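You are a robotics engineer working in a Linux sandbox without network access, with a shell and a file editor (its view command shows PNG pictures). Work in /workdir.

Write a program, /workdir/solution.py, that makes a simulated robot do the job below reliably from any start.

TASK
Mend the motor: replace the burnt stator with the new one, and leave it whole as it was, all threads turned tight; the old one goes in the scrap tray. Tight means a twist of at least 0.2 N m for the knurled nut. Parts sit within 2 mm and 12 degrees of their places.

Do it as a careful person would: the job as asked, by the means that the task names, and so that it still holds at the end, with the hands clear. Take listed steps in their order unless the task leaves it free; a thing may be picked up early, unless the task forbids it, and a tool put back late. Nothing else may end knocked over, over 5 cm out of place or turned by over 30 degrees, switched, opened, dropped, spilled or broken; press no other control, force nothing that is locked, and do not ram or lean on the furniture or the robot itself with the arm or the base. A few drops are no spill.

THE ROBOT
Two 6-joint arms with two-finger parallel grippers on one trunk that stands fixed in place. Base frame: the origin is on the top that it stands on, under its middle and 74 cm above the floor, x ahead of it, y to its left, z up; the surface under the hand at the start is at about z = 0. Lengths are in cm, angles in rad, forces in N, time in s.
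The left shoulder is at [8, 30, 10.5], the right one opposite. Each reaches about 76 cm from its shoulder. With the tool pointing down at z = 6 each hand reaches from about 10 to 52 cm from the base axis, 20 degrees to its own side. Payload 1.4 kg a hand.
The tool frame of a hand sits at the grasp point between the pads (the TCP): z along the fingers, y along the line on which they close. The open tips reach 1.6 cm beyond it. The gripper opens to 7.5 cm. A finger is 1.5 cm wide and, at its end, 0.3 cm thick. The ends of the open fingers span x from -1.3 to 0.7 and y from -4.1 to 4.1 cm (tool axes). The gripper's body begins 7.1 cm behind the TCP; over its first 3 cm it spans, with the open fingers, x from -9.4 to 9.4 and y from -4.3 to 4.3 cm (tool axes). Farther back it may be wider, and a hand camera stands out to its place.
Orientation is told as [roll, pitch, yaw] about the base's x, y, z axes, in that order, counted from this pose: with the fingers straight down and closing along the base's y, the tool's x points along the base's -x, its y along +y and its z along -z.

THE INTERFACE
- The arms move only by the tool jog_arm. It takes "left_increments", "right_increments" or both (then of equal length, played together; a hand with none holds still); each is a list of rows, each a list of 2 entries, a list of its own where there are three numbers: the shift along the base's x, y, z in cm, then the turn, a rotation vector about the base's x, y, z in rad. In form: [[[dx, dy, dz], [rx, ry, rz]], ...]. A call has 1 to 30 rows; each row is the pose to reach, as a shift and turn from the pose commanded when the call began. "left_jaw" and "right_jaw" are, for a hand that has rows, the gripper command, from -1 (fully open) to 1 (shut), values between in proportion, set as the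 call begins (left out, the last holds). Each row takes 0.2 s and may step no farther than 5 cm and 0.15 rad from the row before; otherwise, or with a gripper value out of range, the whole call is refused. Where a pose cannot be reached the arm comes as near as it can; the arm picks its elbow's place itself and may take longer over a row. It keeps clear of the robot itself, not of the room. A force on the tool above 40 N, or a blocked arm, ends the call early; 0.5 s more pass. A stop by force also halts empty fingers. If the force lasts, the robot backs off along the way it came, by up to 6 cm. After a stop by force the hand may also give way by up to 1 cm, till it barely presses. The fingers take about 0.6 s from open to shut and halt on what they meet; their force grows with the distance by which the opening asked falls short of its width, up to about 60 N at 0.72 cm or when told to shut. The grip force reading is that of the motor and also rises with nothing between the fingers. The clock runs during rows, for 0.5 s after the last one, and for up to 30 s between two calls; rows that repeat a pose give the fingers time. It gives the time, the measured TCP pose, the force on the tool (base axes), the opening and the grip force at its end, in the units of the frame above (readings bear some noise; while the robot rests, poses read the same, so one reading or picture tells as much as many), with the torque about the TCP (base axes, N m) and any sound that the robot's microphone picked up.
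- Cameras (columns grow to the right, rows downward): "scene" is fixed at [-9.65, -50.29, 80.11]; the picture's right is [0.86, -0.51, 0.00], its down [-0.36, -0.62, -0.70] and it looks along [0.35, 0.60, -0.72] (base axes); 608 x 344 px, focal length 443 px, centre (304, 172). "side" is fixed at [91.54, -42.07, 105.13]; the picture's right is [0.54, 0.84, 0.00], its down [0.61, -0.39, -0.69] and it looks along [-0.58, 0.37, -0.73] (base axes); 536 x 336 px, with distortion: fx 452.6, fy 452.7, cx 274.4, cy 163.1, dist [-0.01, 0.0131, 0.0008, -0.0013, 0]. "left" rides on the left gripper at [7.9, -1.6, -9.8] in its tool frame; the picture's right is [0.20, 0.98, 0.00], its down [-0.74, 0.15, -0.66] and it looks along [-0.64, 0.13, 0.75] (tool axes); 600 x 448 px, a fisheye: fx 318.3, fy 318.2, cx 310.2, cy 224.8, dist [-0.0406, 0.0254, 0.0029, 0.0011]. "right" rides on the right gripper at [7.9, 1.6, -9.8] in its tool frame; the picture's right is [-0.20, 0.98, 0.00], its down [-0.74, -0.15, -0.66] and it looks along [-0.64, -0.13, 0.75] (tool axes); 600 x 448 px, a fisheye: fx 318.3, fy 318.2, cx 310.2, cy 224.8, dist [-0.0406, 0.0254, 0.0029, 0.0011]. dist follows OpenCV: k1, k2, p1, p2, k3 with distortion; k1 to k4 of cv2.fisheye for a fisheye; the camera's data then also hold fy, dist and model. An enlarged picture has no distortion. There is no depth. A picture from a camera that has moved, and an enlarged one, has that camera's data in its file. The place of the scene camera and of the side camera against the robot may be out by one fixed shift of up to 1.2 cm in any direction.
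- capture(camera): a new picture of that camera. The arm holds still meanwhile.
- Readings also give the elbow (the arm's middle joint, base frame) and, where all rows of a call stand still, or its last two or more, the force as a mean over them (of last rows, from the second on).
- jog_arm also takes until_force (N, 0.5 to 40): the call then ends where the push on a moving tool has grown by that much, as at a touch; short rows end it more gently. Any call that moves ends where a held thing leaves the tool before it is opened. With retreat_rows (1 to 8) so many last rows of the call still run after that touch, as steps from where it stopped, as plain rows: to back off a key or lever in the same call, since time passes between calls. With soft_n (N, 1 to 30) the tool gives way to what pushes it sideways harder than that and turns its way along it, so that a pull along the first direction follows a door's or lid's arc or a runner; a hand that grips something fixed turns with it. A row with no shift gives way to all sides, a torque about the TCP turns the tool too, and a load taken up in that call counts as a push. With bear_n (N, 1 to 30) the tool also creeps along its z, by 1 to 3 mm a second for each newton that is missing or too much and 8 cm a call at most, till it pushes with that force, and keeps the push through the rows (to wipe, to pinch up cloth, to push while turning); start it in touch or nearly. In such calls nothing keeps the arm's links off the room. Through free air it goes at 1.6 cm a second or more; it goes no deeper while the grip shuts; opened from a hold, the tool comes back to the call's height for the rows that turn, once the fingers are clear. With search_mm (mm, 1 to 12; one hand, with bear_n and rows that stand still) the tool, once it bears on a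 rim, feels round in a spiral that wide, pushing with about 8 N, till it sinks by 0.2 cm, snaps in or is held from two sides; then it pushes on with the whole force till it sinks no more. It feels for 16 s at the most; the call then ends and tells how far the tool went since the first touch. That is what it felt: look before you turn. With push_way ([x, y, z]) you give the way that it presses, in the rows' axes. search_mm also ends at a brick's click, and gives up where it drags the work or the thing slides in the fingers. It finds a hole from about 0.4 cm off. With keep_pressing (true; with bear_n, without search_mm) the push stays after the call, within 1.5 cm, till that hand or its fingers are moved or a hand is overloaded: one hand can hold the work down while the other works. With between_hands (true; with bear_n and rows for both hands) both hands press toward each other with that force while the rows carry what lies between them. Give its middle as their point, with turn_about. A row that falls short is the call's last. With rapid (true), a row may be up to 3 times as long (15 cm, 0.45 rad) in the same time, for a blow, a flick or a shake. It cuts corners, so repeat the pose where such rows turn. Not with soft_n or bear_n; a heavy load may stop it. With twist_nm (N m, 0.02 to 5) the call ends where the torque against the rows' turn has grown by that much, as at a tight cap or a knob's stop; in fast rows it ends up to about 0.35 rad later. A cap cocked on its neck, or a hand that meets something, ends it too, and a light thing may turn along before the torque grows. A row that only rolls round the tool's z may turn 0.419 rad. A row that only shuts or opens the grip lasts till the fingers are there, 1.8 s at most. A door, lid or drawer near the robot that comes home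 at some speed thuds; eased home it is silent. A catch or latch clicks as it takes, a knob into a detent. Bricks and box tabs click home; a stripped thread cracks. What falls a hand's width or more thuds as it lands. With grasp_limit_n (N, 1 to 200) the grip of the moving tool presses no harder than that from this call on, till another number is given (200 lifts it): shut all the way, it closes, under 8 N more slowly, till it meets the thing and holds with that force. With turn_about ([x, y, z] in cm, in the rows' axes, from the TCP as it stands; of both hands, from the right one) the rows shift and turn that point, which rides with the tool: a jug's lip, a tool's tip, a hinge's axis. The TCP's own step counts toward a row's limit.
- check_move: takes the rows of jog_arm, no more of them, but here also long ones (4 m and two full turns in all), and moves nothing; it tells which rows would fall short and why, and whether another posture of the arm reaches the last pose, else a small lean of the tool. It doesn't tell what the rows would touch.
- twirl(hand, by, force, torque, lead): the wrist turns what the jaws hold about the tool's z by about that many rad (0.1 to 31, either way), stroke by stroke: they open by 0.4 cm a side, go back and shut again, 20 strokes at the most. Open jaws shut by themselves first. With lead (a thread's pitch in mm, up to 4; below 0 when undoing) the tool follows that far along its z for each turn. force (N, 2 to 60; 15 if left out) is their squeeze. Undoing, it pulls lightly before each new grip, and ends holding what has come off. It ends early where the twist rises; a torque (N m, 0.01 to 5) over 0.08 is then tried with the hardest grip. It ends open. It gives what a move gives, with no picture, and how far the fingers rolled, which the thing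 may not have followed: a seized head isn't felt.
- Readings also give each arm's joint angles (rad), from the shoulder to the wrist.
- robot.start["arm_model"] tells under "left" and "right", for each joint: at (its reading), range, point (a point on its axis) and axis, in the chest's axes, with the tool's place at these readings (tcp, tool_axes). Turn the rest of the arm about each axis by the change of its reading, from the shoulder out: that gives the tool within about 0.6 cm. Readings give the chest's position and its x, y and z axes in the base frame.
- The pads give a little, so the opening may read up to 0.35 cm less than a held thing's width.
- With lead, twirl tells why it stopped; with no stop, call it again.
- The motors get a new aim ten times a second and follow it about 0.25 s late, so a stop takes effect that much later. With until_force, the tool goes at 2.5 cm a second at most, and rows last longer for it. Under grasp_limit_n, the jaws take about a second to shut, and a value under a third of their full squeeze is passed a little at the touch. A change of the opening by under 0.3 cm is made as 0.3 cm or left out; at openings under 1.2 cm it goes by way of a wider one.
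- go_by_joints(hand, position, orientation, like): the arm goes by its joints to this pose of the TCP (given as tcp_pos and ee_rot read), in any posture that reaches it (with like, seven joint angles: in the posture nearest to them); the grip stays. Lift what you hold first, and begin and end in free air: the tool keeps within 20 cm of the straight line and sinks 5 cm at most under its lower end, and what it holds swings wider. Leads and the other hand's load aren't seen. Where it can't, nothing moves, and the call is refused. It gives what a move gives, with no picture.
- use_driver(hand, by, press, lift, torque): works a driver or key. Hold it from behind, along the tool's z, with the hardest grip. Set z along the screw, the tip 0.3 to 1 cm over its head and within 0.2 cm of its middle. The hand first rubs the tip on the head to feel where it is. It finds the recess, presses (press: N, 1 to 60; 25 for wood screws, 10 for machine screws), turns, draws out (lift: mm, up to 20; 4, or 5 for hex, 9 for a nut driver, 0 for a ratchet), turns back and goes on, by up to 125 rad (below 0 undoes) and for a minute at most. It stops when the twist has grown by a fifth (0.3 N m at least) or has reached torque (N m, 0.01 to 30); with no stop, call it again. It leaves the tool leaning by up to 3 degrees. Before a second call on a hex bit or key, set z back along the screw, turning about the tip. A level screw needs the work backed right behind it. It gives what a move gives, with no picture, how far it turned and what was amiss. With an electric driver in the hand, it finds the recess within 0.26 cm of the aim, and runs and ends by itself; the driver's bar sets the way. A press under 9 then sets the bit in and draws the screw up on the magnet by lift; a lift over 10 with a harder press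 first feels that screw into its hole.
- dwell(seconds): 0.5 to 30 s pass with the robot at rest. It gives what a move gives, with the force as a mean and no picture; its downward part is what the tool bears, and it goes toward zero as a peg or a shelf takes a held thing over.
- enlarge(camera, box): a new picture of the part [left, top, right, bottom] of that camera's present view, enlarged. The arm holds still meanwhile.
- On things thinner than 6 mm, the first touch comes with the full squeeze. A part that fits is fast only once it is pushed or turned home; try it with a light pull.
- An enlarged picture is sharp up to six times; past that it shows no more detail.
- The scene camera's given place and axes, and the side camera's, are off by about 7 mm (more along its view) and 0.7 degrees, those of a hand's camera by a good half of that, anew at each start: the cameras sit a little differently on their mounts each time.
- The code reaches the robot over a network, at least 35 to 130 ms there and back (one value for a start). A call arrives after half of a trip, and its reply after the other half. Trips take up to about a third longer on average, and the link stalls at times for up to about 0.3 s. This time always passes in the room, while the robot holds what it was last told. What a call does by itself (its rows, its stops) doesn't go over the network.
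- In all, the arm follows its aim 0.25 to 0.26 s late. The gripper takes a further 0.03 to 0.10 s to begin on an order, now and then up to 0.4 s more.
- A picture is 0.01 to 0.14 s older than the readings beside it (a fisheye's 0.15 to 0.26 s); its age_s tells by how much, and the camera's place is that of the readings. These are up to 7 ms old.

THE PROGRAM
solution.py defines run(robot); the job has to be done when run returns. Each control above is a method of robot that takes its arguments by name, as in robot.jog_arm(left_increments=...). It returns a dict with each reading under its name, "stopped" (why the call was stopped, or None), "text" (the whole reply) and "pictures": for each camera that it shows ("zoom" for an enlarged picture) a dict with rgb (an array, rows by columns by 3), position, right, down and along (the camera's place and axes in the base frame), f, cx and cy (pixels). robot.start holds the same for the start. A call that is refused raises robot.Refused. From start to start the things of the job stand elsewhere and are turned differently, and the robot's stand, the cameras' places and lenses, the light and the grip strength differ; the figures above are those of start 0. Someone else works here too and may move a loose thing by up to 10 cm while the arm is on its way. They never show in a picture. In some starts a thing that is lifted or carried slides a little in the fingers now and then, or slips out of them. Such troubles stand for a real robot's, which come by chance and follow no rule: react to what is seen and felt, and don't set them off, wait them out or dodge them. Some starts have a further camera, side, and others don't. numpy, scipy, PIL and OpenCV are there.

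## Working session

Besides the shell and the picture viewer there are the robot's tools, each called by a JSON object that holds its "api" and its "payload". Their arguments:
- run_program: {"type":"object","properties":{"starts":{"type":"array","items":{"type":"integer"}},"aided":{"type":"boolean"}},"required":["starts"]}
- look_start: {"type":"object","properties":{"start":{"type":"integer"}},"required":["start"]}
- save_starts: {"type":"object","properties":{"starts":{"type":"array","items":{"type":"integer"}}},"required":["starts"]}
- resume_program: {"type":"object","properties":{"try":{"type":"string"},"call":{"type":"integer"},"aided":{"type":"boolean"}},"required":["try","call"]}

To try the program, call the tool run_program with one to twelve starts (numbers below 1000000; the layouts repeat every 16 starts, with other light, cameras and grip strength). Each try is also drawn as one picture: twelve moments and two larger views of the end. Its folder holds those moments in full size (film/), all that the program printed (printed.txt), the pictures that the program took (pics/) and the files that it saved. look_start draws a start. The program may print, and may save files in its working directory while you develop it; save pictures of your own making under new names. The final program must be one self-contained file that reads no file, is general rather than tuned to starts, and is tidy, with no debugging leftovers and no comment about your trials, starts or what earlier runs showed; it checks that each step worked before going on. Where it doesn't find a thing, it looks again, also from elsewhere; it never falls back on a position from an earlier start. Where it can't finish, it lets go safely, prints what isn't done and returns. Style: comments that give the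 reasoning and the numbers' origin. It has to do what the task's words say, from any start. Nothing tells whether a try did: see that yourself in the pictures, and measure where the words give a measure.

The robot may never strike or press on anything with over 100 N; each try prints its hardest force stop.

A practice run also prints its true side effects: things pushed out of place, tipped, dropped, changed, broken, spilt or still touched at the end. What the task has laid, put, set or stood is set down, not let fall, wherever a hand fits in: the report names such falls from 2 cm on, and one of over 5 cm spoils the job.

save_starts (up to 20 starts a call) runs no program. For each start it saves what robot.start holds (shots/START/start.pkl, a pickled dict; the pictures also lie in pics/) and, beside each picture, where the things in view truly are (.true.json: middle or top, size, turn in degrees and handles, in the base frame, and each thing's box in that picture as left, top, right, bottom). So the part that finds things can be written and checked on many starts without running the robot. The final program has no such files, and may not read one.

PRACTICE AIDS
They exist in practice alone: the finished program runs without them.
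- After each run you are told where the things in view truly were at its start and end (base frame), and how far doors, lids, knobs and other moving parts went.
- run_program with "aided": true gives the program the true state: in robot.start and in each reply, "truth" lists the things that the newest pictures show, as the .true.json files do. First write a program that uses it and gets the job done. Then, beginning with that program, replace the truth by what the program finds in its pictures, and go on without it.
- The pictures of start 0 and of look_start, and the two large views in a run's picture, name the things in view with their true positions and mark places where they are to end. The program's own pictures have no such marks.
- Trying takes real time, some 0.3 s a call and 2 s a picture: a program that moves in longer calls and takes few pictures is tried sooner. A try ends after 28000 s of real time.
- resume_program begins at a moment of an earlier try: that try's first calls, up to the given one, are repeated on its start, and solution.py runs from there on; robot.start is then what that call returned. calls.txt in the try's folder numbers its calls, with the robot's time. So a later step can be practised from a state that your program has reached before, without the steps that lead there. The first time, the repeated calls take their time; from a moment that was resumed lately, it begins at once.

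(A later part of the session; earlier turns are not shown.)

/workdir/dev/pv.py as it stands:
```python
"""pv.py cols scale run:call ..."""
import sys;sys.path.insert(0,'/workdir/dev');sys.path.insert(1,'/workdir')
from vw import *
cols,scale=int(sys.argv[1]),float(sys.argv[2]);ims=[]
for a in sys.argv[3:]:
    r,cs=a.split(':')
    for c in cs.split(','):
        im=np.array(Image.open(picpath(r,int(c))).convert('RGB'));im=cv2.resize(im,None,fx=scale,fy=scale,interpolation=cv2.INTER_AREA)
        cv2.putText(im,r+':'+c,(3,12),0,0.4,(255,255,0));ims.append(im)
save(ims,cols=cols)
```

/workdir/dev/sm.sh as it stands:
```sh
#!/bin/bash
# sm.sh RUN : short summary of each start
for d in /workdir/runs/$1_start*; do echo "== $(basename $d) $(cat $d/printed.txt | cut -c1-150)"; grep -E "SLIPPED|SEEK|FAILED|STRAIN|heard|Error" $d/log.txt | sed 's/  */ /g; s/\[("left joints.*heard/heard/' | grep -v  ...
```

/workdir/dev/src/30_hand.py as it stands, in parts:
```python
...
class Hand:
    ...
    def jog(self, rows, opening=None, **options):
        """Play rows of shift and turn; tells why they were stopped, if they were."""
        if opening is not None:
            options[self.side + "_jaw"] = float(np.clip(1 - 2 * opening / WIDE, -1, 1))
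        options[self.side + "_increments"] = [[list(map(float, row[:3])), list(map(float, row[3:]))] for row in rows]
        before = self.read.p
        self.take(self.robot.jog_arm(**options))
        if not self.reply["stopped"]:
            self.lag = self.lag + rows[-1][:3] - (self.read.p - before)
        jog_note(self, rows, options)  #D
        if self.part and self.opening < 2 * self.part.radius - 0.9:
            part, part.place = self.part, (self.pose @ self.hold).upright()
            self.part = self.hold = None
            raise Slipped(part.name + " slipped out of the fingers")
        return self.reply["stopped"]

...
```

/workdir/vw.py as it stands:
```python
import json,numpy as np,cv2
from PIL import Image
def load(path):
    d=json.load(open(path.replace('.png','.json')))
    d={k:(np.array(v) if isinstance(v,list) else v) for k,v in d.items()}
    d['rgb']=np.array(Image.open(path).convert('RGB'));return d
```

{"api": "run_program", "payload": {"starts": [225,209,224,216,230,231,232,233,234,235,236,237], "aided": true}}

```text
start 225: the program ran to its end; ended at 505 s after 385 calls; force stops 0; side effects: none; picture: runs/022_start225/film.png
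truly, at the start (base frame, cm): new stator middle [35.5, 25.0, 1.1], turned -179.0 degrees; brass spacer middle [31.0, 13.0, 7.0], turned -90.0 degrees; purple rotor bell middle [31.0, 13.0, 6.1], turned -90.0 degrees; red collar middle [31.0, 13.0, 8.7], turned -90.0 degrees; knurled nut middle [31.0, 13.0, 9.8], turned -90.0 degrees; burnt stator middle [31.0, 13.0, 5.4], turned -90.0 degrees; mend scrap top [27.8, -15.6, 0.4], turned 2.0 degrees; scrap tray middle [27.8, -15.6, 1.1], turned 2.0 degrees; leaflet middle [56.0, 10.4, 13.3], turned -91.0 degrees
truly, at the end (base frame, cm): new stator middle [35.5, 25.0, 1.1], turned -179.0 degrees; brass spacer middle [25.7, 49.0, 0.5], turned -30.0 degrees; purple rotor bell middle [17.2, 6.5, 2.2], turned -121.0 degrees; red collar middle [29.9, 42.5, 0.5], turned -30.0 degrees; knurled nut middle [33.7, 33.9, 0.7], turned -72.0 degrees; burnt stator middle [26.2, -0.2, 2.4], turned -135.0 degrees; mend scrap top [27.8, -15.6, 0.4], turned 2.0 degrees; scrap tray middle [27.8, -15.6, 1.1], turned 2.0 degrees
Stopped: the burnt stator is not to be found. Not done: take off the burnt stator; put the burnt stator in the tray; put on the new stator; put on the spacer; put on the bell; put on the collar; screw the nut on tight; see that the burnt stator is still in the tray.

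start 209: the program ran to its end; ended at 935 s after 836 calls; force stops 0; side effects: none; picture: runs/022_start209/film.png
truly, at the start (base frame, cm): new stator middle [35.5, 25.0, 1.1], turned -179.0 degrees; brass spacer middle [31.0, 13.0, 7.0], turned -90.0 degrees; purple rotor bell middle [31.0, 13.0, 6.1], turned -90.0 degrees; red collar middle [31.0, 13.0, 8.7], turned -90.0 degrees; knurled nut middle [31.0, 13.0, 9.8], turned -90.0 degrees; burnt stator middle [31.0, 13.0, 5.4], turned -90.0 degrees; mend scrap top [27.8, -15.6, 0.4], turned 2.0 degrees; scrap tray middle [27.8, -15.6, 1.1], turned 2.0 degrees; leaflet middle [56.0, 10.4, 13.3], turned -91.0 degrees
truly, at the end (base frame, cm): new stator middle [31.0, 13.0, 5.4], turned -90.0 degrees; brass spacer middle [31.0, 13.0, 7.0], turned -90.0 degrees; purple rotor bell middle [31.0, 13.0, 6.2], turned -92.0 degrees; red collar middle [31.0, 13.0, 8.7], turned -94.0 degrees; knurled nut middle [31.0, 13.0, 9.8], turned 6.0 degrees; burnt stator middle [28.0, -15.9, 1.5], turned -180.0 degrees; mend scrap top [27.8, -15.6, 0.4], turned 2.0 degrees; scrap tray middle [27.8, -15.6, 1.1], turned 2.0 degrees

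start 224: the program ran to its end; ended at 898 s after 755 calls; force stops 0; side effects: none; picture: runs/022_start224/film.png
truly, at the start (base frame, cm): new stator middle [37.6, -2.0, 1.1], turned -40.0 degrees; brass spacer middle [31.0, 13.0, 7.0], turned -90.0 degrees; purple rotor bell middle [31.0, 13.0, 6.1], turned -90.0 degrees; red collar middle [31.0, 13.0, 8.7], turned -90.0 degrees; knurled nut middle [31.0, 13.0, 9.8], turned -90.0 degrees; burnt stator middle [31.0, 13.0, 5.4], turned -90.0 degrees; mend scrap top [20.3, -16.9, 0.4], turned -101.0 degrees; leaflet middle [54.0, 15.5, 13.3], turned -86.0 degrees; scrap tray middle [20.3, -16.9, 1.1], turned -101.0 degrees
truly, at the end (base frame, cm): new stator middle [31.1, 13.0, 5.4], turned -90.0 degrees; brass spacer middle [31.0, 13.0, 7.0], turned -91.0 degrees; purple rotor bell middle [31.1, 13.0, 6.1], turned -93.0 degrees; red collar middle [31.0, 13.0, 8.7], turned -94.0 degrees; knurled nut middle [31.0, 13.0, 9.8], turned 44.0 degrees; burnt stator middle [20.5, -17.4, 1.5], turned -179.0 degrees; mend scrap top [20.3, -16.9, 0.4], turned -101.0 degrees; scrap tray middle [20.3, -16.9, 1.1], turned -101.0 degrees; leaflet middle [54.0, 15.5, 13.3], turned -86.0 degrees

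start 216: the program ran to its end; ended at 400 s after 274 calls; force stops 0; side effects: none; picture: runs/022_start216/film.png
truly, at the start (base frame, cm): new stator middle [21.4, -9.5, 1.1], turned 140.0 degrees; purple rotor bell middle [26.0, 8.0, 6.1], turned -90.0 degrees; red collar middle [26.0, 8.0, 8.7], turned -90.0 degrees; knurled nut middle [26.0, 8.0, 9.8], turned -90.0 degrees; mend scrap top [37.5, -23.7, 0.4], turned -110.0 degrees; scrap tray middle [37.5, -23.7, 1.1], turned -110.0 degrees; leaflet middle [49.3, 13.6, 13.3], turned -97.0 degrees
truly, at the end (base frame, cm): new stator middle [21.4, -9.5, 1.1], turned 140.0 degrees; brass spacer middle [26.0, 8.0, 7.0], turned -89.0 degrees; purple rotor bell middle [12.9, 6.1, 2.2], turned -84.0 degrees; red collar middle [29.8, 30.2, 0.5], turned -29.0 degrees; knurled nut middle [29.8, 21.6, 0.7], turned -94.0 degrees; burnt stator middle [26.0, 8.0, 5.4], turned -89.0 degrees; mend scrap top [37.5, -23.7, 0.4], turned -110.0 degrees; scrap tray middle [37.5, -23.7, 1.1], turned -110.0 degrees; leaflet middle [49.3, 13.6, 13.3], turned -97.0 degrees
Stopped: there is no room for the bell. Not done: take off the bell; take off the spacer; see how the burnt stator is turned; take off the burnt stator; put the burnt stator in the tray; put on the new stator; put on the spacer; put on the bell; put on the collar; screw the nut on tight; see that the burnt stator is still in the tray.

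start 230: the program ran to its end; ended at 960 s after 766 calls; force stops 0; side effects: none; picture: runs/022_start230/film.png
truly, at the start (base frame, cm): new stator middle [45.3, 12.4, 1.1], turned 69.0 degrees; brass spacer middle [36.0, 18.0, 7.0], turned -90.0 degrees; purple rotor bell middle [36.0, 18.0, 6.1], turned -90.0 degrees; red collar middle [36.0, 18.0, 8.7], turned -90.0 degrees; knurled nut middle [36.0, 18.0, 9.8], turned -90.0 degrees; burnt stator middle [36.0, 18.0, 5.4], turned -90.0 degrees; mend scrap top [41.1, -7.0, 0.4], turned 162.0 degrees; leaflet middle [60.9, 23.0, 13.3], turned -90.0 degrees; scrap tray middle [41.1, -7.0, 1.1], turned 162.0 degrees
truly, at the end (base frame, cm): new stator middle [36.0, 18.0, 5.4], turned -90.0 degrees; brass spacer middle [36.0, 18.0, 7.0], turned -91.0 degrees; purple rotor bell middle [36.0, 18.0, 6.1], turned -92.0 degrees; red collar middle [36.0, 18.0, 8.7], turned -94.0 degrees; knurled nut middle [36.0, 18.0, 9.8], turned 79.0 degrees; burnt stator middle [40.7, -8.1, 1.5], turned -150.0 degrees; mend scrap top [41.1, -7.0, 0.4], turned 162.0 degrees; scrap tray middle [41.1, -7.0, 1.1], turned 162.0 degrees; leaflet middle [60.9, 23.0, 13.3], turned -90.0 degrees

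start 231: the program ran to its end; ended at 987 s after 839 calls; force stops 0; side effects: none; picture: runs/022_start231/film.png
truly, at the start (base frame, cm): new stator middle [28.0, -3.6, 1.1], turned 121.0 degrees; purple rotor bell middle [36.0, 8.0, 6.1], turned -90.0 degrees; red collar middle [36.0, 8.0, 8.7], turned -90.0 degrees; knurled nut middle [36.0, 8.0, 9.8], turned -90.0 degrees; burnt stator middle [36.0, 8.0, 5.4], turned -90.0 degrees; mend scrap top [37.9, -26.4, 0.4], turned -70.0 degrees; scrap tray middle [37.9, -26.4, 1.1], turned -70.0 degrees; leaflet middle [54.0, 21.8, 13.3], turned -89.0 degrees
truly, at the end (base frame, cm): new stator middle [36.0, 8.0, 5.4], turned -92.0 degrees; brass spacer middle [36.0, 8.0, 7.0], turned -93.0 degrees; purple rotor bell middle [36.0, 8.0, 6.1], turned -95.0 degrees; red collar middle [36.0, 8.0, 8.7], turned -97.0 degrees; knurled nut middle [36.0, 8.0, 9.8], turned 43.0 degrees; burnt stator middle [38.0, -26.4, 1.5], turned 179.0 degrees; mend scrap top [37.9, -26.4, 0.4], turned -70.0 degrees; scrap tray middle [37.9, -26.4, 1.1], turned -70.0 degrees; leaflet middle [54.0, 21.8, 13.3], turned -89.0 degrees

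start 232: the program ran to its end; ended at 935 s after 789 calls; force stops 0; side effects: none; picture: runs/022_start232/film.png
truly, at the start (base frame, cm): new stator middle [21.4, -9.5, 1.1], turned 140.0 degrees; purple rotor bell middle [26.0, 8.0, 6.1], turned -90.0 degrees; red collar middle [26.0, 8.0, 8.7], turned -90.0 degrees; knurled nut middle [26.0, 8.0, 9.8], turned -90.0 degrees; mend scrap top [37.5, -23.7, 0.4], turned -110.0 degrees; scrap tray middle [37.5, -23.7, 1.1], turned -110.0 degrees; leaflet middle [49.3, 13.6, 13.3], turned -97.0 degrees
truly, at the end (base frame, cm): new stator middle [26.0, 8.0, 5.4], turned -90.0 degrees; brass spacer middle [26.1, 8.0, 7.0], turned -92.0 degrees; purple rotor bell middle [26.0, 8.0, 6.1], turned -95.0 degrees; red collar middle [26.0, 8.0, 8.7], turned -96.0 degrees; knurled nut middle [26.0, 8.0, 9.8], turned 69.0 degrees; burnt stator middle [37.4, -23.7, 1.5], turned 150.0 degrees; mend scrap top [37.5, -23.7, 0.4], turned -110.0 degrees; scrap tray middle [37.5, -23.7, 1.1], turned -110.0 degrees; leaflet middle [49.3, 13.6, 13.3], turned -97.0 degrees

start 233: the program ran to its end; ended at 956 s after 830 calls; force stops 0; side effects: none; picture: runs/022_start233/film.png
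truly, at the start (base frame, cm): new stator middle [20.8, 5.6, 1.1], turned -82.0 degrees; brass spacer middle [31.0, 13.0, 7.0], turned -90.0 degrees; purple rotor bell middle [31.0, 13.0, 6.1], turned -90.0 degrees; red collar middle [31.0, 13.0, 8.7], turned -90.0 degrees; knurled nut middle [31.0, 13.0, 9.8], turned -90.0 degrees; burnt stator middle [31.0, 13.0, 5.4], turned -90.0 degrees; mend scrap top [30.6, -9.0, 0.4], turned -125.0 degrees; leaflet middle [55.6, 20.4, 13.3], turned -89.0 degrees; scrap tray middle [30.6, -9.0, 1.1], turned -125.0 degrees
truly, at the end (base frame, cm): new stator middle [31.0, 13.0, 5.4], turned -91.0 degrees; brass spacer middle [31.0, 13.0, 7.0], turned -91.0 degrees; purple rotor bell middle [31.0, 13.0, 6.1], turned -92.0 degrees; red collar middle [31.0, 13.0, 8.7], turned -94.0 degrees; knurled nut middle [31.0, 13.0, 9.8], turned 65.0 degrees; burnt stator middle [31.1, -9.1, 1.5], turned -180.0 degrees; mend scrap top [30.6, -9.0, 0.4], turned -125.0 degrees; scrap tray middle [30.6, -9.0, 1.1], turned -125.0 degrees; leaflet middle [55.6, 20.4, 13.3], turned -89.0 degrees

start 234: the program ran to its end; ended at 996 s after 824 calls; force stops 0; side effects: none; picture: runs/022_start234/film.png
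truly, at the start (base frame, cm): new stator middle [23.1, -1.2, 1.1], turned -91.0 degrees; brass spacer middle [26.0, 13.0, 7.0], turned -90.0 degrees; purple rotor bell middle [26.0, 13.0, 6.1], turned -90.0 degrees; red collar middle [26.0, 13.0, 8.7], turned -90.0 degrees; knurled nut middle [26.0, 13.0, 9.8], turned -90.0 degrees; burnt stator middle [26.0, 13.0, 5.4], turned -90.0 degrees; mend scrap top [31.6, -22.5, 0.4], turned -98.0 degrees; scrap tray middle [31.6, -22.5, 1.1], turned -98.0 degrees; leaflet middle [46.6, 26.0, 13.3], turned -85.0 degrees
truly, at the end (base frame, cm): new stator middle [26.0, 13.0, 5.4], turned -90.0 degrees; brass spacer middle [26.0, 13.0, 7.0], turned -82.0 degrees; purple rotor bell middle [26.0, 13.0, 6.1], turned -93.0 degrees; red collar middle [26.0, 13.0, 8.7], turned -78.0 degrees; knurled nut middle [26.0, 13.0, 9.8], turned 82.0 degrees; burnt stator middle [31.7, -22.8, 1.5], turned 150.0 degrees; mend scrap top [31.6, -22.5, 0.4], turned -98.0 degrees; scrap tray middle [31.6, -22.5, 1.1], turned -98.0 degrees; leaflet middle [46.6, 26.0, 13.3], turned -85.0 degrees

start 235: the program ran to its end; ended at 966 s after 769 calls; force stops 0; side effects: none; picture: runs/022_start235/film.png
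truly, at the start (base frame, cm): new stator middle [23.8, 9.5, 1.1], turned -47.0 degrees; brass spacer middle [36.0, 18.0, 7.0], turned -90.0 degrees; purple rotor bell middle [36.0, 18.0, 6.1], turned -90.0 degrees; red collar middle [36.0, 18.0, 8.7], turned -90.0 degrees; knurled nut middle [36.0, 18.0, 9.8], turned -90.0 degrees; burnt stator middle [36.0, 18.0, 5.4], turned -90.0 degrees; mend scrap top [42.7, -17.0, 0.4], turned -112.0 degrees; scrap tray middle [42.7, -17.0, 1.1], turned -112.0 degrees; leaflet middle [55.9, 36.4, 13.3], turned -84.0 degrees
truly, at the end (base frame, cm): new stator middle [36.0, 18.0, 5.4], turned -90.0 degrees; brass spacer middle [36.0, 18.1, 7.0], turned -93.0 degrees; purple rotor bell middle [36.0, 18.0, 6.1], turned -93.0 degrees; red collar middle [36.0, 18.0, 8.7], turned -96.0 degrees; knurled nut middle [36.0, 18.0, 9.8], turned 44.0 degrees; burnt stator middle [42.8, -17.1, 1.5], turned -150.0 degrees; mend scrap top [42.7, -17.0, 0.4], turned -112.0 degrees; leaflet middle [55.9, 36.4, 13.3], turned -84.0 degrees; scrap tray middle [42.7, -17.0, 1.1], turned -112.0 degrees

start 236: the program ran to its end; ended at 967 s after 837 calls; force stops 0; side effects: none; picture: runs/022_start236/film.png
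truly, at the start (base frame, cm): new stator middle [32.8, 3.9, 1.1], turned 61.0 degrees; brass spacer middle [38.2, 15.6, 7.0], turned -135.0 degrees; purple rotor bell middle [38.2, 15.6, 6.1], turned -135.0 degrees; red collar middle [38.2, 15.6, 8.7], turned -135.0 degrees; knurled nut middle [38.2, 15.6, 9.8], turned -135.0 degrees; burnt stator middle [38.2, 15.6, 5.4], turned -135.0 degrees; mend scrap top [21.4, -13.4, 0.4], turned -138.0 degrees; scrap tray middle [21.4, -13.4, 1.1], turned -138.0 degrees; leaflet middle [59.7, 5.0, 13.3], turned -131.0 degrees
truly, at the end (base frame, cm): new stator middle [38.2, 15.6, 5.4], turned -136.0 degrees; brass spacer middle [38.2, 15.5, 7.0], turned -136.0 degrees; purple rotor bell middle [38.2, 15.6, 6.1], turned -137.0 degrees; red collar middle [38.1, 15.6, 8.7], turned -140.0 degrees; knurled nut middle [38.2, 15.6, 9.8], turned 18.0 degrees; burnt stator middle [22.3, -13.8, 1.5], turned -150.0 degrees; mend scrap top [21.4, -13.4, 0.4], turned -138.0 degrees; scrap tray middle [21.4, -13.4, 1.1], turned -138.0 degrees

start 237: the program ran to its end; ended at 443 s after 321 calls; force stops 0; side effects: none; picture: runs/022_start237/film.png
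truly, at the start (base frame, cm): new stator middle [36.8, 8.7, 1.1], turned -120.0 degrees; brass spacer middle [36.0, 23.0, 7.0], turned -90.0 degrees; purple rotor bell middle [36.0, 23.0, 6.1], turned -90.0 degrees; red collar middle [36.0, 23.0, 8.7], turned -90.0 degrees; knurled nut middle [36.0, 23.0, 9.8], turned -90.0 degrees; burnt stator middle [36.0, 23.0, 5.4], turned -90.0 degrees; mend scrap top [23.2, -7.2, 0.4], turned -92.0 degrees; leaflet middle [55.1, 32.4, 13.3], turned -89.0 degrees; scrap tray middle [23.2, -7.2, 1.1], turned -92.0 degrees
truly, at the end (base frame, cm): new stator middle [36.8, 8.7, 1.1], turned -120.0 degrees; brass spacer middle [28.5, 48.9, 0.5], turned -59.0 degrees; purple rotor bell middle [26.7, 9.8, 2.2], turned -122.0 degrees; red collar middle [32.2, 43.2, 0.5], turned -60.0 degrees; knurled nut middle [32.1, 35.8, 0.7], turned -103.0 degrees; burnt stator middle [6.8, 7.3, 1.1], turned -141.0 degrees; mend scrap top [23.2, -7.2, 0.4], turned -92.0 degrees; leaflet middle [55.1, 32.4, 13.3], turned -89.0 degrees; scrap tray middle [23.2, -7.2, 1.1], turned -92.0 degrees
Stopped: the burnt stator lies where no hand gets at it. Not done: put the burnt stator in the tray; put on the new stator; put on the spacer; put on the bell; put on the collar; screw the nut on tight; see that the burnt stator is still in the tray.
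```

```bash
cd /workdir
dev/sm.sh 022 | grep -v STRAIN | sed 's/slipped out of the fingers//; s/Not done.*//' | tr '\n' ' ' | sed 's/== /\n/g' | cut -c1-420; echo; f() { grep -E "SET|SLIP|SEEK|PICK|  down|inspect" runs/022_start$1/log.txt | sed 's/  */ /g' | cut -c1-150 | tail -$2; echo; }; f 225 6; f 216 16; f 237 7
```

```text
022_start209  
022_start216 Stopped: there is no room for the bell.  [205 317s] SLIPPED bell  [206 318s] SEEK bell [26.49 8.66 11.42] 
022_start224  
022_start225 Stopped: the burnt stator is not to be found.  [291 403s] SLIPPED burnt stator  [292 404s] SEEK burnt stator [23.99 0.93 4.88] 
022_start230  [561 669s] SEEK collar [34.32 40.38 0.07] 
022_start231  
022_start232  [302 420s] SEEK burnt stator [13.19 2.28 0.22] 
022_start233  [553 619s] SEEK bell [31.77 44.37 -0.02] 
022_start234  [307 434s] SLIPPED burnt stator  [308 436s] SEEK burnt stator [17.09 -7.18 0.51] [435 545s] SLIPPED spacer  [436 546s] SEEK spacer [31.41 26.25 6.17] [584 672s] jog l 26 [ -0.34 -43.44 8.22] tips [29.43 18.38 12.74] yaw -16 lag [0.22 0.08 0.98] F [-0.4, -0.1, 0.3] T [-0.02, 0.02, [584 672s] SLIPPED collar  [585 674s] SEEK collar [29.56 18.35 12.39] 
022_start235  
022_start236  
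022_start237 Stopped: the burnt stator lies where no hand gets at it.  [305 425s] SEEK burnt stator [13.89 4.17 0.6 ] [314 432s] SEEK burnt stator [15.56 6.15 0.27] 

[266 375s] down 0.09 0.47
[274 385s] PICK burnt stator left (5, 0.17) [31.42 14. 4.35]
[290 399s] inspect burnt stator 0.99 [-0. 0.01 -0.01] [-0.12 -0.39 -0.22] [31.53 13.93 12.03] | true [31.1, 12.9] z12.00 y-90.0 t0
[290 399s] SET burnt stator left [20. -2. 0.]
[291 403s] SLIPPED burnt stator slipped out of the fingers
[292 404s] SEEK burnt stator [23.99 0.93 4.88]

[206 318s] SEEK bell [26.49 8.66 11.42]
[210 320s] PICK bell left (4, 0.17) [26.48 8.54 4.01]
[227 337s] inspect bell 0.95 [-0.03 -0.03 -0.06] [-0.36 -0.21 -0.99] [26.37 8.5 12.34] | true [26.0, 7.9] z12.25 y-89.0 t0
[227 337s] SET bell left [30. 40. 0.]
[230 341s] inspect bell 0.94 [ 0. -0. -0.] [0.13 0.03 0.63] [30.01 39.91 4.17] | true [30.1, 40.3] z4.25 y-1.0 t1
[236 347s] down 1.20 0.92
[236 347s] SET bell left [26. 48. 0.]
[241 354s] SET bell left [20. 54. 0.]
[243 356s] SET bell left [36. 46. 0.]
[245 360s] SET bell left [10. 56. 0.]
[247 363s] SET bell left [ 0. 56. 0.]
[250 367s] SET bell left [32. 54. 0.]
[253 372s] SET bell left [14. 6. 0.]
[258 381s] inspect bell 0.00 [ 0.13 0. -0.31] [ 4.49 -0.04 25.89] [13.92 6.07 12.66] | true [12.8, 5.7] z8.95 y-84.0 t2
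[259 381s] inspect bell 0.42 [1.05 0.11 2.99] [-0.55 -9.56 -1.08] [13.83 6.42 9.25] | true [12.8, 5.7] z8.95 y-84.0 t2
[268 390s] down -0.07 0.49

[284 396s] SET burnt stator left [14. 4. 0.]
[287 401s] inspect burnt stator 0.99 [-0. 0. -0.] [ 0.03 -0.03 -0.07] [14.35 4. 4.09] | true [15.6, 6.1] z3.50 y-149.0 t1
[295 408s] down 0.57 0.89
[303 422s] PICK burnt stator right (11, 0.17) [13.89 4.17 0.6 ]
[305 425s] SEEK burnt stator [13.89 4.17 0.6 ]
[307 425s] PICK burnt stator right (11, 0.17) [15.37 6.27 0.31]
[314 432s] SEEK burnt stator [15.56 6.15 0.27]
```

```bash
cd /workdir; awk -F'[][ ]' '$2>=228 && $2<=243' runs/022_start216/log.txt | sed 's/  */ /g; s/\[("left joints.*heard/heard/; s/\[("left joints.*//; s/ T \[[^]]*\]//' | cut -c1-140; grep "^\[584 " runs/022_start234/log.txt | grep -o "heard.*" | cut -c1-100; cd dev; python3 pv.py 3 0.7 022_start216:229,240,242
```

```text
[228 341s] jog l 19 [ 3.47 31.25 -8.64] tips [30.01 39.88 4.87] yaw 29 lag [0.15 0.01 0.03] F [3.0, 1.0, -0.5] o 5.76 
[230 341s] inspect bell 0.94 [ 0. -0. -0.] [0.13 0.03 0.63] [30.01 39.91 4.17] | true [30.1, 40.3] z4.25 y-1.0 t1
[231 342s] jog l 1 [ 0.01 0.12 -1.97] tips [30. 39.9 3.35] yaw 30 lag [ 0.16 0.1 -0.42] F [-0.4, -0.5, -0.3] o 5.76 
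[232 344s] jog l 3 [ 0.01 0.11 -1.66] tips [30.24 40.15 1.93] yaw 30 lag [-0.06 -0.03 -0.65] F [-0.7, -1.0, 3.2] o 5.78 
[233 345s] jog l 1 [-0. -0. -0.24] tips [30.25 40.15 1.92] yaw 30 lag [-0.06 -0.03 -0.88] F [1.4, -0.5, 4.4] o 5.78 
[234 346s] jog l 1 [-0. -0. -0.24] tips [30.25 40.15 1.91] yaw 30 lag [-0.06 -0.03 -1.11] F [1.1, -0.2, 7.8] o 5.78 
[235 347s] jog l 1 [-0. -0. -0.24] tips [30.26 40.16 1.9 ] yaw 30 lag [-0.07 -0.04 -1.34] F [2.5, 0.2, 9.4] o 5.78 
[236 347s] jog l 1 [-0. -0. -0.24] tips [30.26 40.16 1.89] yaw 30 lag [-0.07 -0.04 -1.57] F [2.6, -0.2, 12.0] o 5.78 
[236 347s] down 1.20 0.92
[236 347s] SET bell left [26. 48. 0.]
[237 349s] jog l 5 [ 0. -0. 2.55] tips [29.67 39.89 2.56] yaw 30 lag [0.47 0.21 0.31] F [-0.9, -1.3, -3.4] o 5.78 
[238 351s] jog l 4 [0.54 0.25 1.88] tips [30.22 40.11 4.15] yaw 30 lag [0.5 0.25 0.6 ] F [-0.5, -0.2, -5.1] o 5.64 
[239 353s] jog l 9 [-4.23 7.91 0.26] tips [26.18 48.05 4.89] yaw 30 lag [0.34 0.22 0.12] F [-1.6, -1.9, -2.9] o 5.64 
[240 354s] jog l 1 [-0.16 -0.03 -0.48] tips [26.11 48.04 4.44] yaw 30 lag [0.24 0.17 0.08] F [-2.0, -2.6, -3.0] o 5.64 
[241 354s] SET bell left [20. 54. 0.]
[242 356s] jog l 8 [-6.04 5.85 -0.03] tips [20.08 53.68 4.36] yaw 59 lag [0.17 0.48 0.13] F [-1.1, -1.2, -2.4] o 5.64 
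[243 356s] SET bell left [36. 46. 0.]
heard', 'thud')]Traceback (most recent call last):
  File "/workdir/dev/pv.py", line 8, in <module>
    im=np.array(Image.open(picpath(r,int(c))).convert('RGB'));im=cv2.resize(im,None,fx=scale,fy=scale,interpolation=cv2.INTER_AREA)
                           ~~~~~~~^^^^^^^^^^
  File "/workdir/dev/vw.py", line 27, in picpath
    return pics[calls.index(call)]
                ~~~~~~~~~~~^^^^^^
ValueError: 240 is not in list
```

View /workdir/pics/a.png

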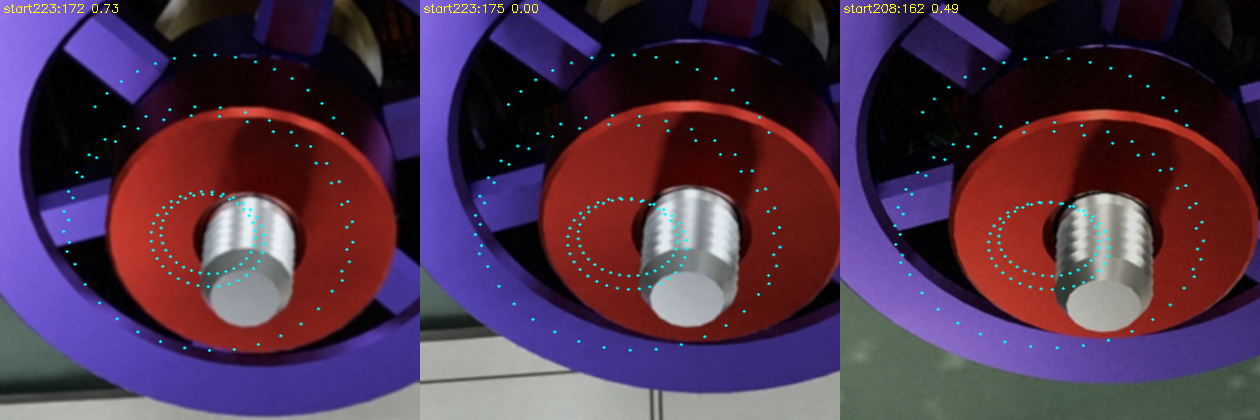

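```bash
cd /workdir; ls; wc -l dev/src/*; cat dev/src/10_geom.py dev/src/20_view.py
```

```text
__pycache__
base0.py
dev
kin.py
mont.py
pics
runs
shots
solution.py
start0
t1.py
vw.py
   81 dev/src/10_geom.py
  234 dev/src/20_view.py
  191 dev/src/25_models.py
  172 dev/src/27_bench.py
  198 dev/src/30_hand.py
  280 dev/src/40_look.py
  194 dev/src/50_handle.py
  300 dev/src/60_job.py
 1650 total
from collections import namedtuple
from copy import copy
from functools import lru_cache, partial
from itertools import product

import cv2
import numpy as np
from scipy.spatial.transform import Rotation

UP = np.array([0.0, 0.0, 1.0])
DOWN = np.diag([-1.0, 1.0, -1.0])  # the tool's axes at roll = pitch = yaw = 0


def rot(v):
    return Rotation.from_rotvec(np.asarray(v, float)).as_matrix()


def rotvec(R):
    return Rotation.from_matrix(R).as_rotvec()


def spin(angle):
    c, s = np.cos(angle), np.sin(angle)
    return np.array([[c, -s, 0], [s, c, 0], [0, 0, 1.0]])


def unit(v):
    return v / np.maximum(np.linalg.norm(v, axis=-1, keepdims=True), 1e-12)


def wrap(angle):
    return (angle + np.pi) % (2 * np.pi) - np.pi


def heading(v):
    return np.arctan2(v[1], v[0])


def apart(a, b):
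    """Distance on the table."""
    return np.linalg.norm(np.asarray(a)[..., :2] - np.asarray(b)[..., :2], axis=-1)


class Pose:
    """A rigid motion; calling it maps points."""

    def __init__(self, R=None, p=(0, 0, 0)):
        self.R = np.eye(3) if R is None else np.array(R, float)
        self.p = np.array(p, float)

    def __matmul__(self, other):
        return Pose(self.R @ other.R, self.R @ other.p + self.p)

    def __call__(self, X):
        return np.asarray(X, float) @ self.R.T + self.p

    @property
    def inv(self):
        return Pose(self.R.T, -self.R.T @ self.p)

    @property
    def yaw(self):
        return wrap(heading(self.R[:, 1]) - np.pi / 2)

    @property
    def lean(self):
        return np.arccos(np.clip(self.R[2, 2], -1, 1))

    def upright(self):
        return Pose(spin(self.yaw), self.p)

    def raised(self, dz):
        return Pose(self.R, self.p + UP * dz)

    def moved(self, d):
        """Shifted by d[:3] and turned about its own origin by d[3:]."""
        return Pose(rot(d[3:]) @ self.R, self.p + d[:3])

    def to(self, other):
        """The d for which self.moved(d) is the other pose."""
        return np.r_[other.p - self.p, rotvec(other.R @ self.R.T)]


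CHANNELS = {"light": (1 / 3, 1 / 3, 1 / 3), "b": (0, 0, 1), "blue": (0, -1, 1), "red": (1, -1, 0)}


def tint(rgb):
    """Red and blue against green, as shares of the brightness."""
    return (rgb[..., [0, 2]] - rgb[..., 1:2]) / (rgb.mean(-1, keepdims=True) + 10)


class View:
    """A picture with its lens and the camera's pose in the base frame."""

    def __init__(self, pic):
        self.rgb = cv2.GaussianBlur(np.asarray(pic["rgb"], np.float32), (0, 0), 0.7)
        self.h, self.w = self.rgb.shape[:2]
        axes = np.column_stack([pic["right"], pic["down"], pic["along"]])
        self.pose = Pose(Rotation.from_matrix(axes).as_matrix(), pic["position"])
        self.f = np.array([pic["f"], pic.get("fy", pic["f"])], float)
        self.c = np.array([pic["cx"], pic["cy"]], float) - 0.5
        # The radial distortion of a fixed camera is under a pixel; only a fisheye's matters.
        self.k = np.array(pic["dist"], float) if pic.get("model") == "fisheye" else None
        self.mixes = {"rgb": self.rgb}
        self.clear = self.rgb.copy()  # the same with the robot's own fingers blacked out

    def shrunk(self, factor):
        """The same view with fewer pixels."""
        if factor > 0.9:
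            return self
        small = copy(self)
        small.w, small.h = round(self.w * factor), round(self.h * factor)
        factors = np.array([small.w / self.w, small.h / self.h])
        small.f, small.c = self.f * factors, (self.c + 0.5) * factors - 0.5
        small.rgb = small.clear = cv2.resize(self.rgb, (small.w, small.h), interpolation=cv2.INTER_AREA)
        small.mixes = {"rgb": small.rgb}
        return small

    def channel(self, name):
        if name not in self.mixes:
            self.mixes[name] = self.rgb @ np.array(CHANNELS[name], np.float32)
        return self.mixes[name]

    def stretch(self, angle):
        k, a = self.k, angle * angle
        return 1 + a * (k[0] + a * (k[1] + a * (k[2] + a * k[3])))

    def pix(self, X):
        """Pixels of points given in the camera's frame."""
        if self.k is None:
            return X[..., :2] / np.maximum(X[..., 2:], 1e-3) * self.f + self.c
        r = np.maximum(np.hypot(X[..., 0], X[..., 1]), 1e-9)
        angle = np.arctan2(r, X[..., 2])
        return X[..., :2] * (angle * self.stretch(angle) / r)[..., None] * self.f + self.c

    def rays(self, uv):
        """Unit rays of pixels, in the camera's frame."""
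        xy = (np.asarray(uv, float) - self.c) / self.f
        if self.k is None:
            return unit(np.concatenate([xy, np.ones_like(xy[..., :1])], -1))
        angle = r = np.maximum(np.linalg.norm(xy, axis=-1), 1e-9)
        for _ in range(8):
            angle = r / self.stretch(angle)
        return np.concatenate([xy * (np.sin(angle) / r)[..., None], np.cos(angle)[..., None]], -1)

    def inside(self, uv, margin=3):
        return ((uv > margin) & (uv < np.array([self.w, self.h]) - 1 - margin)).all(-1)

    def colours(self, X):
        """Colours at a table of points given in the camera's frame; black outside the picture."""
        uv = self.pix(X)
        return sample(self.clear, uv) * (self.inside(uv) & (X[..., 2] > 0))[..., None]

    def black_out(self, X):
        cv2.fillConvexPoly(self.clear, cv2.convexHull(self.pix(X).astype(np.int32)), (0, 0, 0))


def sample(image, uv):
    uv = uv.astype(np.float32)
    return cv2.remap(image, uv[..., 0], uv[..., 1], cv2.INTER_LINEAR, borderMode=cv2.BORDER_REPLICATE)


class Edge:
    """Points X with tangents D on a thing's outline. Seen from the camera the tangents run
    anticlockwise round it; sign tells whether the channel rises (+1) or falls (-1) outward."""

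    def __init__(self, curve, channel="rgb", sign=0):
        self.X, self.D = curve
        self.channel, self.sign = channel, sign

    def without(self, mask):
        return Edge((self.X[~mask], self.D[~mask]), self.channel, self.sign)

    def project(self, view, T):
        uv = view.pix(T(self.X))
        t = unit(view.pix(T(self.X + 0.01 * self.D)) - uv)
        return uv, np.c_[-t[:, 1], t[:, 0]]


def arc(r, z, n=48, mid=0.0, half=np.pi, centre=(0, 0)):
    a = mid + half * (2 * (np.arange(n) + 0.5) / n - 1)
    return (np.c_[centre[0] + r * np.cos(a), centre[1] + r * np.sin(a), np.full(n, float(z))],
            np.c_[-np.sin(a), np.cos(a), np.zeros(n)])


def line(a, b, n=16):
    a, b = np.array(a, float), np.array(b, float)
    return a + ((np.arange(n) + 0.5) / n)[:, None] * (b - a), np.tile(unit(b - a), (n, 1))


def behind(X, eye, r, z0, z1):
    """Which points an upright cylinder on the z axis hides from the eye."""
    d = eye - X
    dz = np.where(np.abs(d[:, 2]) < 1e-6, 1e-6, d[:, 2])
    ta, tb = (z0 - X[:, 2]) / dz, (z1 - X[:, 2]) / dz
    lo, hi = np.maximum(np.minimum(ta, tb), 0), np.minimum(np.maximum(ta, tb), 1)
    t = np.clip(-(X[:, :2] * d[:, :2]).sum(1) / np.maximum((d[:, :2] ** 2).sum(1), 1e-9), lo, hi)
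    return (hi > lo) & (np.linalg.norm(X[:, :2] + t[:, None] * d[:, :2], axis=1) < r)


def snap(view, edge, uv, normal, reach):
    """Offset along each normal to the best step in the edge's channel, and that step's height."""
    s = np.arange(-reach - 1, reach + 1.01, 0.5)
    profile = sample(view.channel(edge.channel), uv[:, None] + s[None, :, None] * normal[:, None])
    d = profile[:, 2:] - profile[:, :-2]
    d = np.linalg.norm(d, axis=2) / np.sqrt(3) if d.ndim == 3 else d * edge.sign if edge.sign else np.abs(d)
    s = s[1:-1]
    peak = (d[:, 1:-1] >= d[:, :-2]) & (d[:, 1:-1] > d[:, 2:])
    score = np.where(peak, d[:, 1:-1], 0) * np.exp(-0.5 * (s[1:-1] / reach) ** 2)
    rows, i = np.arange(len(uv)), score.argmax(1) + 1
    a, b, c = d[rows, i - 1], d[rows, i], d[rows, i + 1]
    return s[i] + np.clip(0.25 * (a - c) / np.minimum(a - 2 * b + c, -1e-9), -0.5, 0.5), score.max(1)


def slopes(view, channel, signed, blur):
    """Gradient directions, weighted 0..1 by strength; as doubled angles where the sign is open."""
    key = (channel, signed, blur)
    if key not in view.mixes:
        image = view.channel(channel)
        image = cv2.GaussianBlur(image, (0, 0), blur if signed else 1.0)
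        gx, gy = cv2.Sobel(image, -1, 1, 0, scale=1 / 8), cv2.Sobel(image, -1, 0, 1, scale=1 / 8)
        if signed:
            field = np.dstack([gx, gy]) / (np.hypot(gx, gy) + 3 / blur)[..., None]
        else:
            tensor = [np.atleast_3d(m).mean(2) for m in (gx * gx - gy * gy, 2 * gx * gy, gx * gx + gy * gy)]
            tensor = cv2.GaussianBlur(np.dstack(tensor), (0, 0), blur)
            field = tensor[..., :2] / (tensor[..., 2:] + 4 / blur)
        view.mixes[key] = field.astype(np.float32)
    return view.mixes[key]


def slide(view, edges, T, span, blur):
    """Slide a projected outline over the picture by up to span pixels. Gives the best match
    (0..1) and the pose swung about the camera so that it lies there."""
    steps = np.arange(-(span // blur), span // blur + 1) * blur
    total, count = np.zeros((len(steps), len(steps)), np.float32), 0
    edges = [e for e in edges if len(e.X)]
    for edge in edges:
        uv, n = edge.project(view, T)
        field = slopes(view, edge.channel, bool(edge.sign), blur)
        n = n * edge.sign if edge.sign else np.c_[n[:, 0] ** 2 - n[:, 1] ** 2, 2 * n[:, 0] * n[:, 1]]
        for (u, v), way in zip(np.rint(uv).astype(int), n.astype(np.float32)):
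            cols, rows = u + steps, v + steps
            ci, ri = np.flatnonzero((cols >= 0) & (cols < view.w)), np.flatnonzero((rows >= 0) & (rows < view.h))
            if len(ci) and len(ri):
                patch = field[rows[ri[0]]:rows[ri[-1]] + 1:blur, cols[ci[0]]:cols[ci[-1]] + 1:blur]
                total[ri[0]:ri[-1] + 1, ci[0]:ci[-1] + 1] += patch @ way
        count += len(uv)
    row, col = np.unravel_index(total.argmax(), total.shape)
    middle = np.mean([view.pix(T(e.X)).mean(0) for e in edges], axis=0)
    a, b = view.rays(middle), view.rays(middle + [steps[col], steps[row]])
    return total.max() / count, Pose(rot(np.cross(a, b))) @ T


def fit(view, outline, T, prior, reaches):
    """Refine a thing's pose T in the camera's frame until its outline lies on the picture's edges.
    outline(eye) gives the visible edges and prior(T) the departures from what is known otherwise,
    in standard deviations. Gives the pose and the share of the outline's points that agree."""
    for reach in reaches:
        edges = [e for e in outline(T.inv.p) if len(e.X)]
        X = np.vstack([e.X for e in edges])
        goal, normal, valid = [], [], []
        for edge in edges:
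            uv, n = edge.project(view, T)
            offset, height = snap(view, edge, uv, n, reach)
            goal.append(uv + offset[:, None] * n)
            normal.append(n)
            valid.append(view.inside(uv) & (height > 2.5))
        goal, normal, valid = np.vstack(goal), np.vstack(normal), np.concatenate(valid)

        def misses(P):
            # Neighbouring points err alike, so each counts as if it were good to 1.2 pixels only.
            return np.r_[((view.pix(P(X)) - goal) * normal).sum(1) / 1.2, prior(P)]

        for _ in range(4):
            r = misses(T)
            J = np.column_stack([(misses(T.moved(d)) - r) / 1e-4 for d in 1e-4 * np.eye(6)])
            w = np.ones(len(r))
            w[:len(X)] = valid / (1 + (r[:len(X)] / (0.2 * reach)) ** 2)
            T = T.moved(np.linalg.solve(J.T @ (w[:, None] * J) + 1e-3 * np.eye(6), -J.T @ (w * r)))
    return T, np.mean(valid & (np.abs(misses(T)[:len(X)]) < 0.9))


def about_one(reach, step):
    return 1 + np.arange(-round(reach / step), round(reach / step) + 1) * step


def match(view, outline, guesses, spread, sigma, scales=(1.0,), fine=False):
    """Find a thing that lies within spread (cm) of a guess across the view, and at one of these
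    multiples of its distance. sigma is the doubt of its place (along its own axes), its lean and
    its turn about z."""
    def refined(starts, span, blur, reaches):
        ranked = [slide(view, outline(T.inv.p), T, span, blur) + (guess,) for T, guess in starts]
        found = []
        for _, T, guess in sorted(ranked, key=lambda r: -r[0])[:4]:
            def prior(P):
                turn = rotvec(guess.R.T @ P.R)
                return np.r_[guess.inv(P.p) / sigma[0], turn[:2] / sigma[1], turn[2] / sigma[2]]

            found.append(fit(view, outline, T, prior, reaches) + (guess,))
        return max(found, key=lambda r: r[1])

    span = int(spread * view.f[0] / np.linalg.norm(guesses[0].p)) + 2
    blur = int(np.clip(span / 25, 1, 6))
    T, agreement, guess = refined([(Pose(g.R, g.p * scale), g) for g in guesses for scale in scales],
                                  span, blur, (2 * blur + 3, blur + 3, 3, 2, 2))
    if fine:
        # One edge of a chamfer is easily taken for the other, which is an error of up to 6 % in size.
        # So all distances are tried round the one on this line of sight that suits the guess best.
        ray, aim = guess.R.T @ T.p / sigma[0], guess.R.T @ guess.p / sigma[0]
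        scales = ray @ aim / (ray @ ray) * about_one(0.07, 0.01)
        middle = T(np.vstack([e.X for e in outline(T.inv.p)]).mean(0))
        starts = [(Pose(guess.R @ spin((guess.inv @ T).yaw), T.p + (scale - 1) * middle), guess) for scale in scales]
        T, agreement, _ = refined(starts, 12, 1, (3, 2, 2))
    return T, agreement
```

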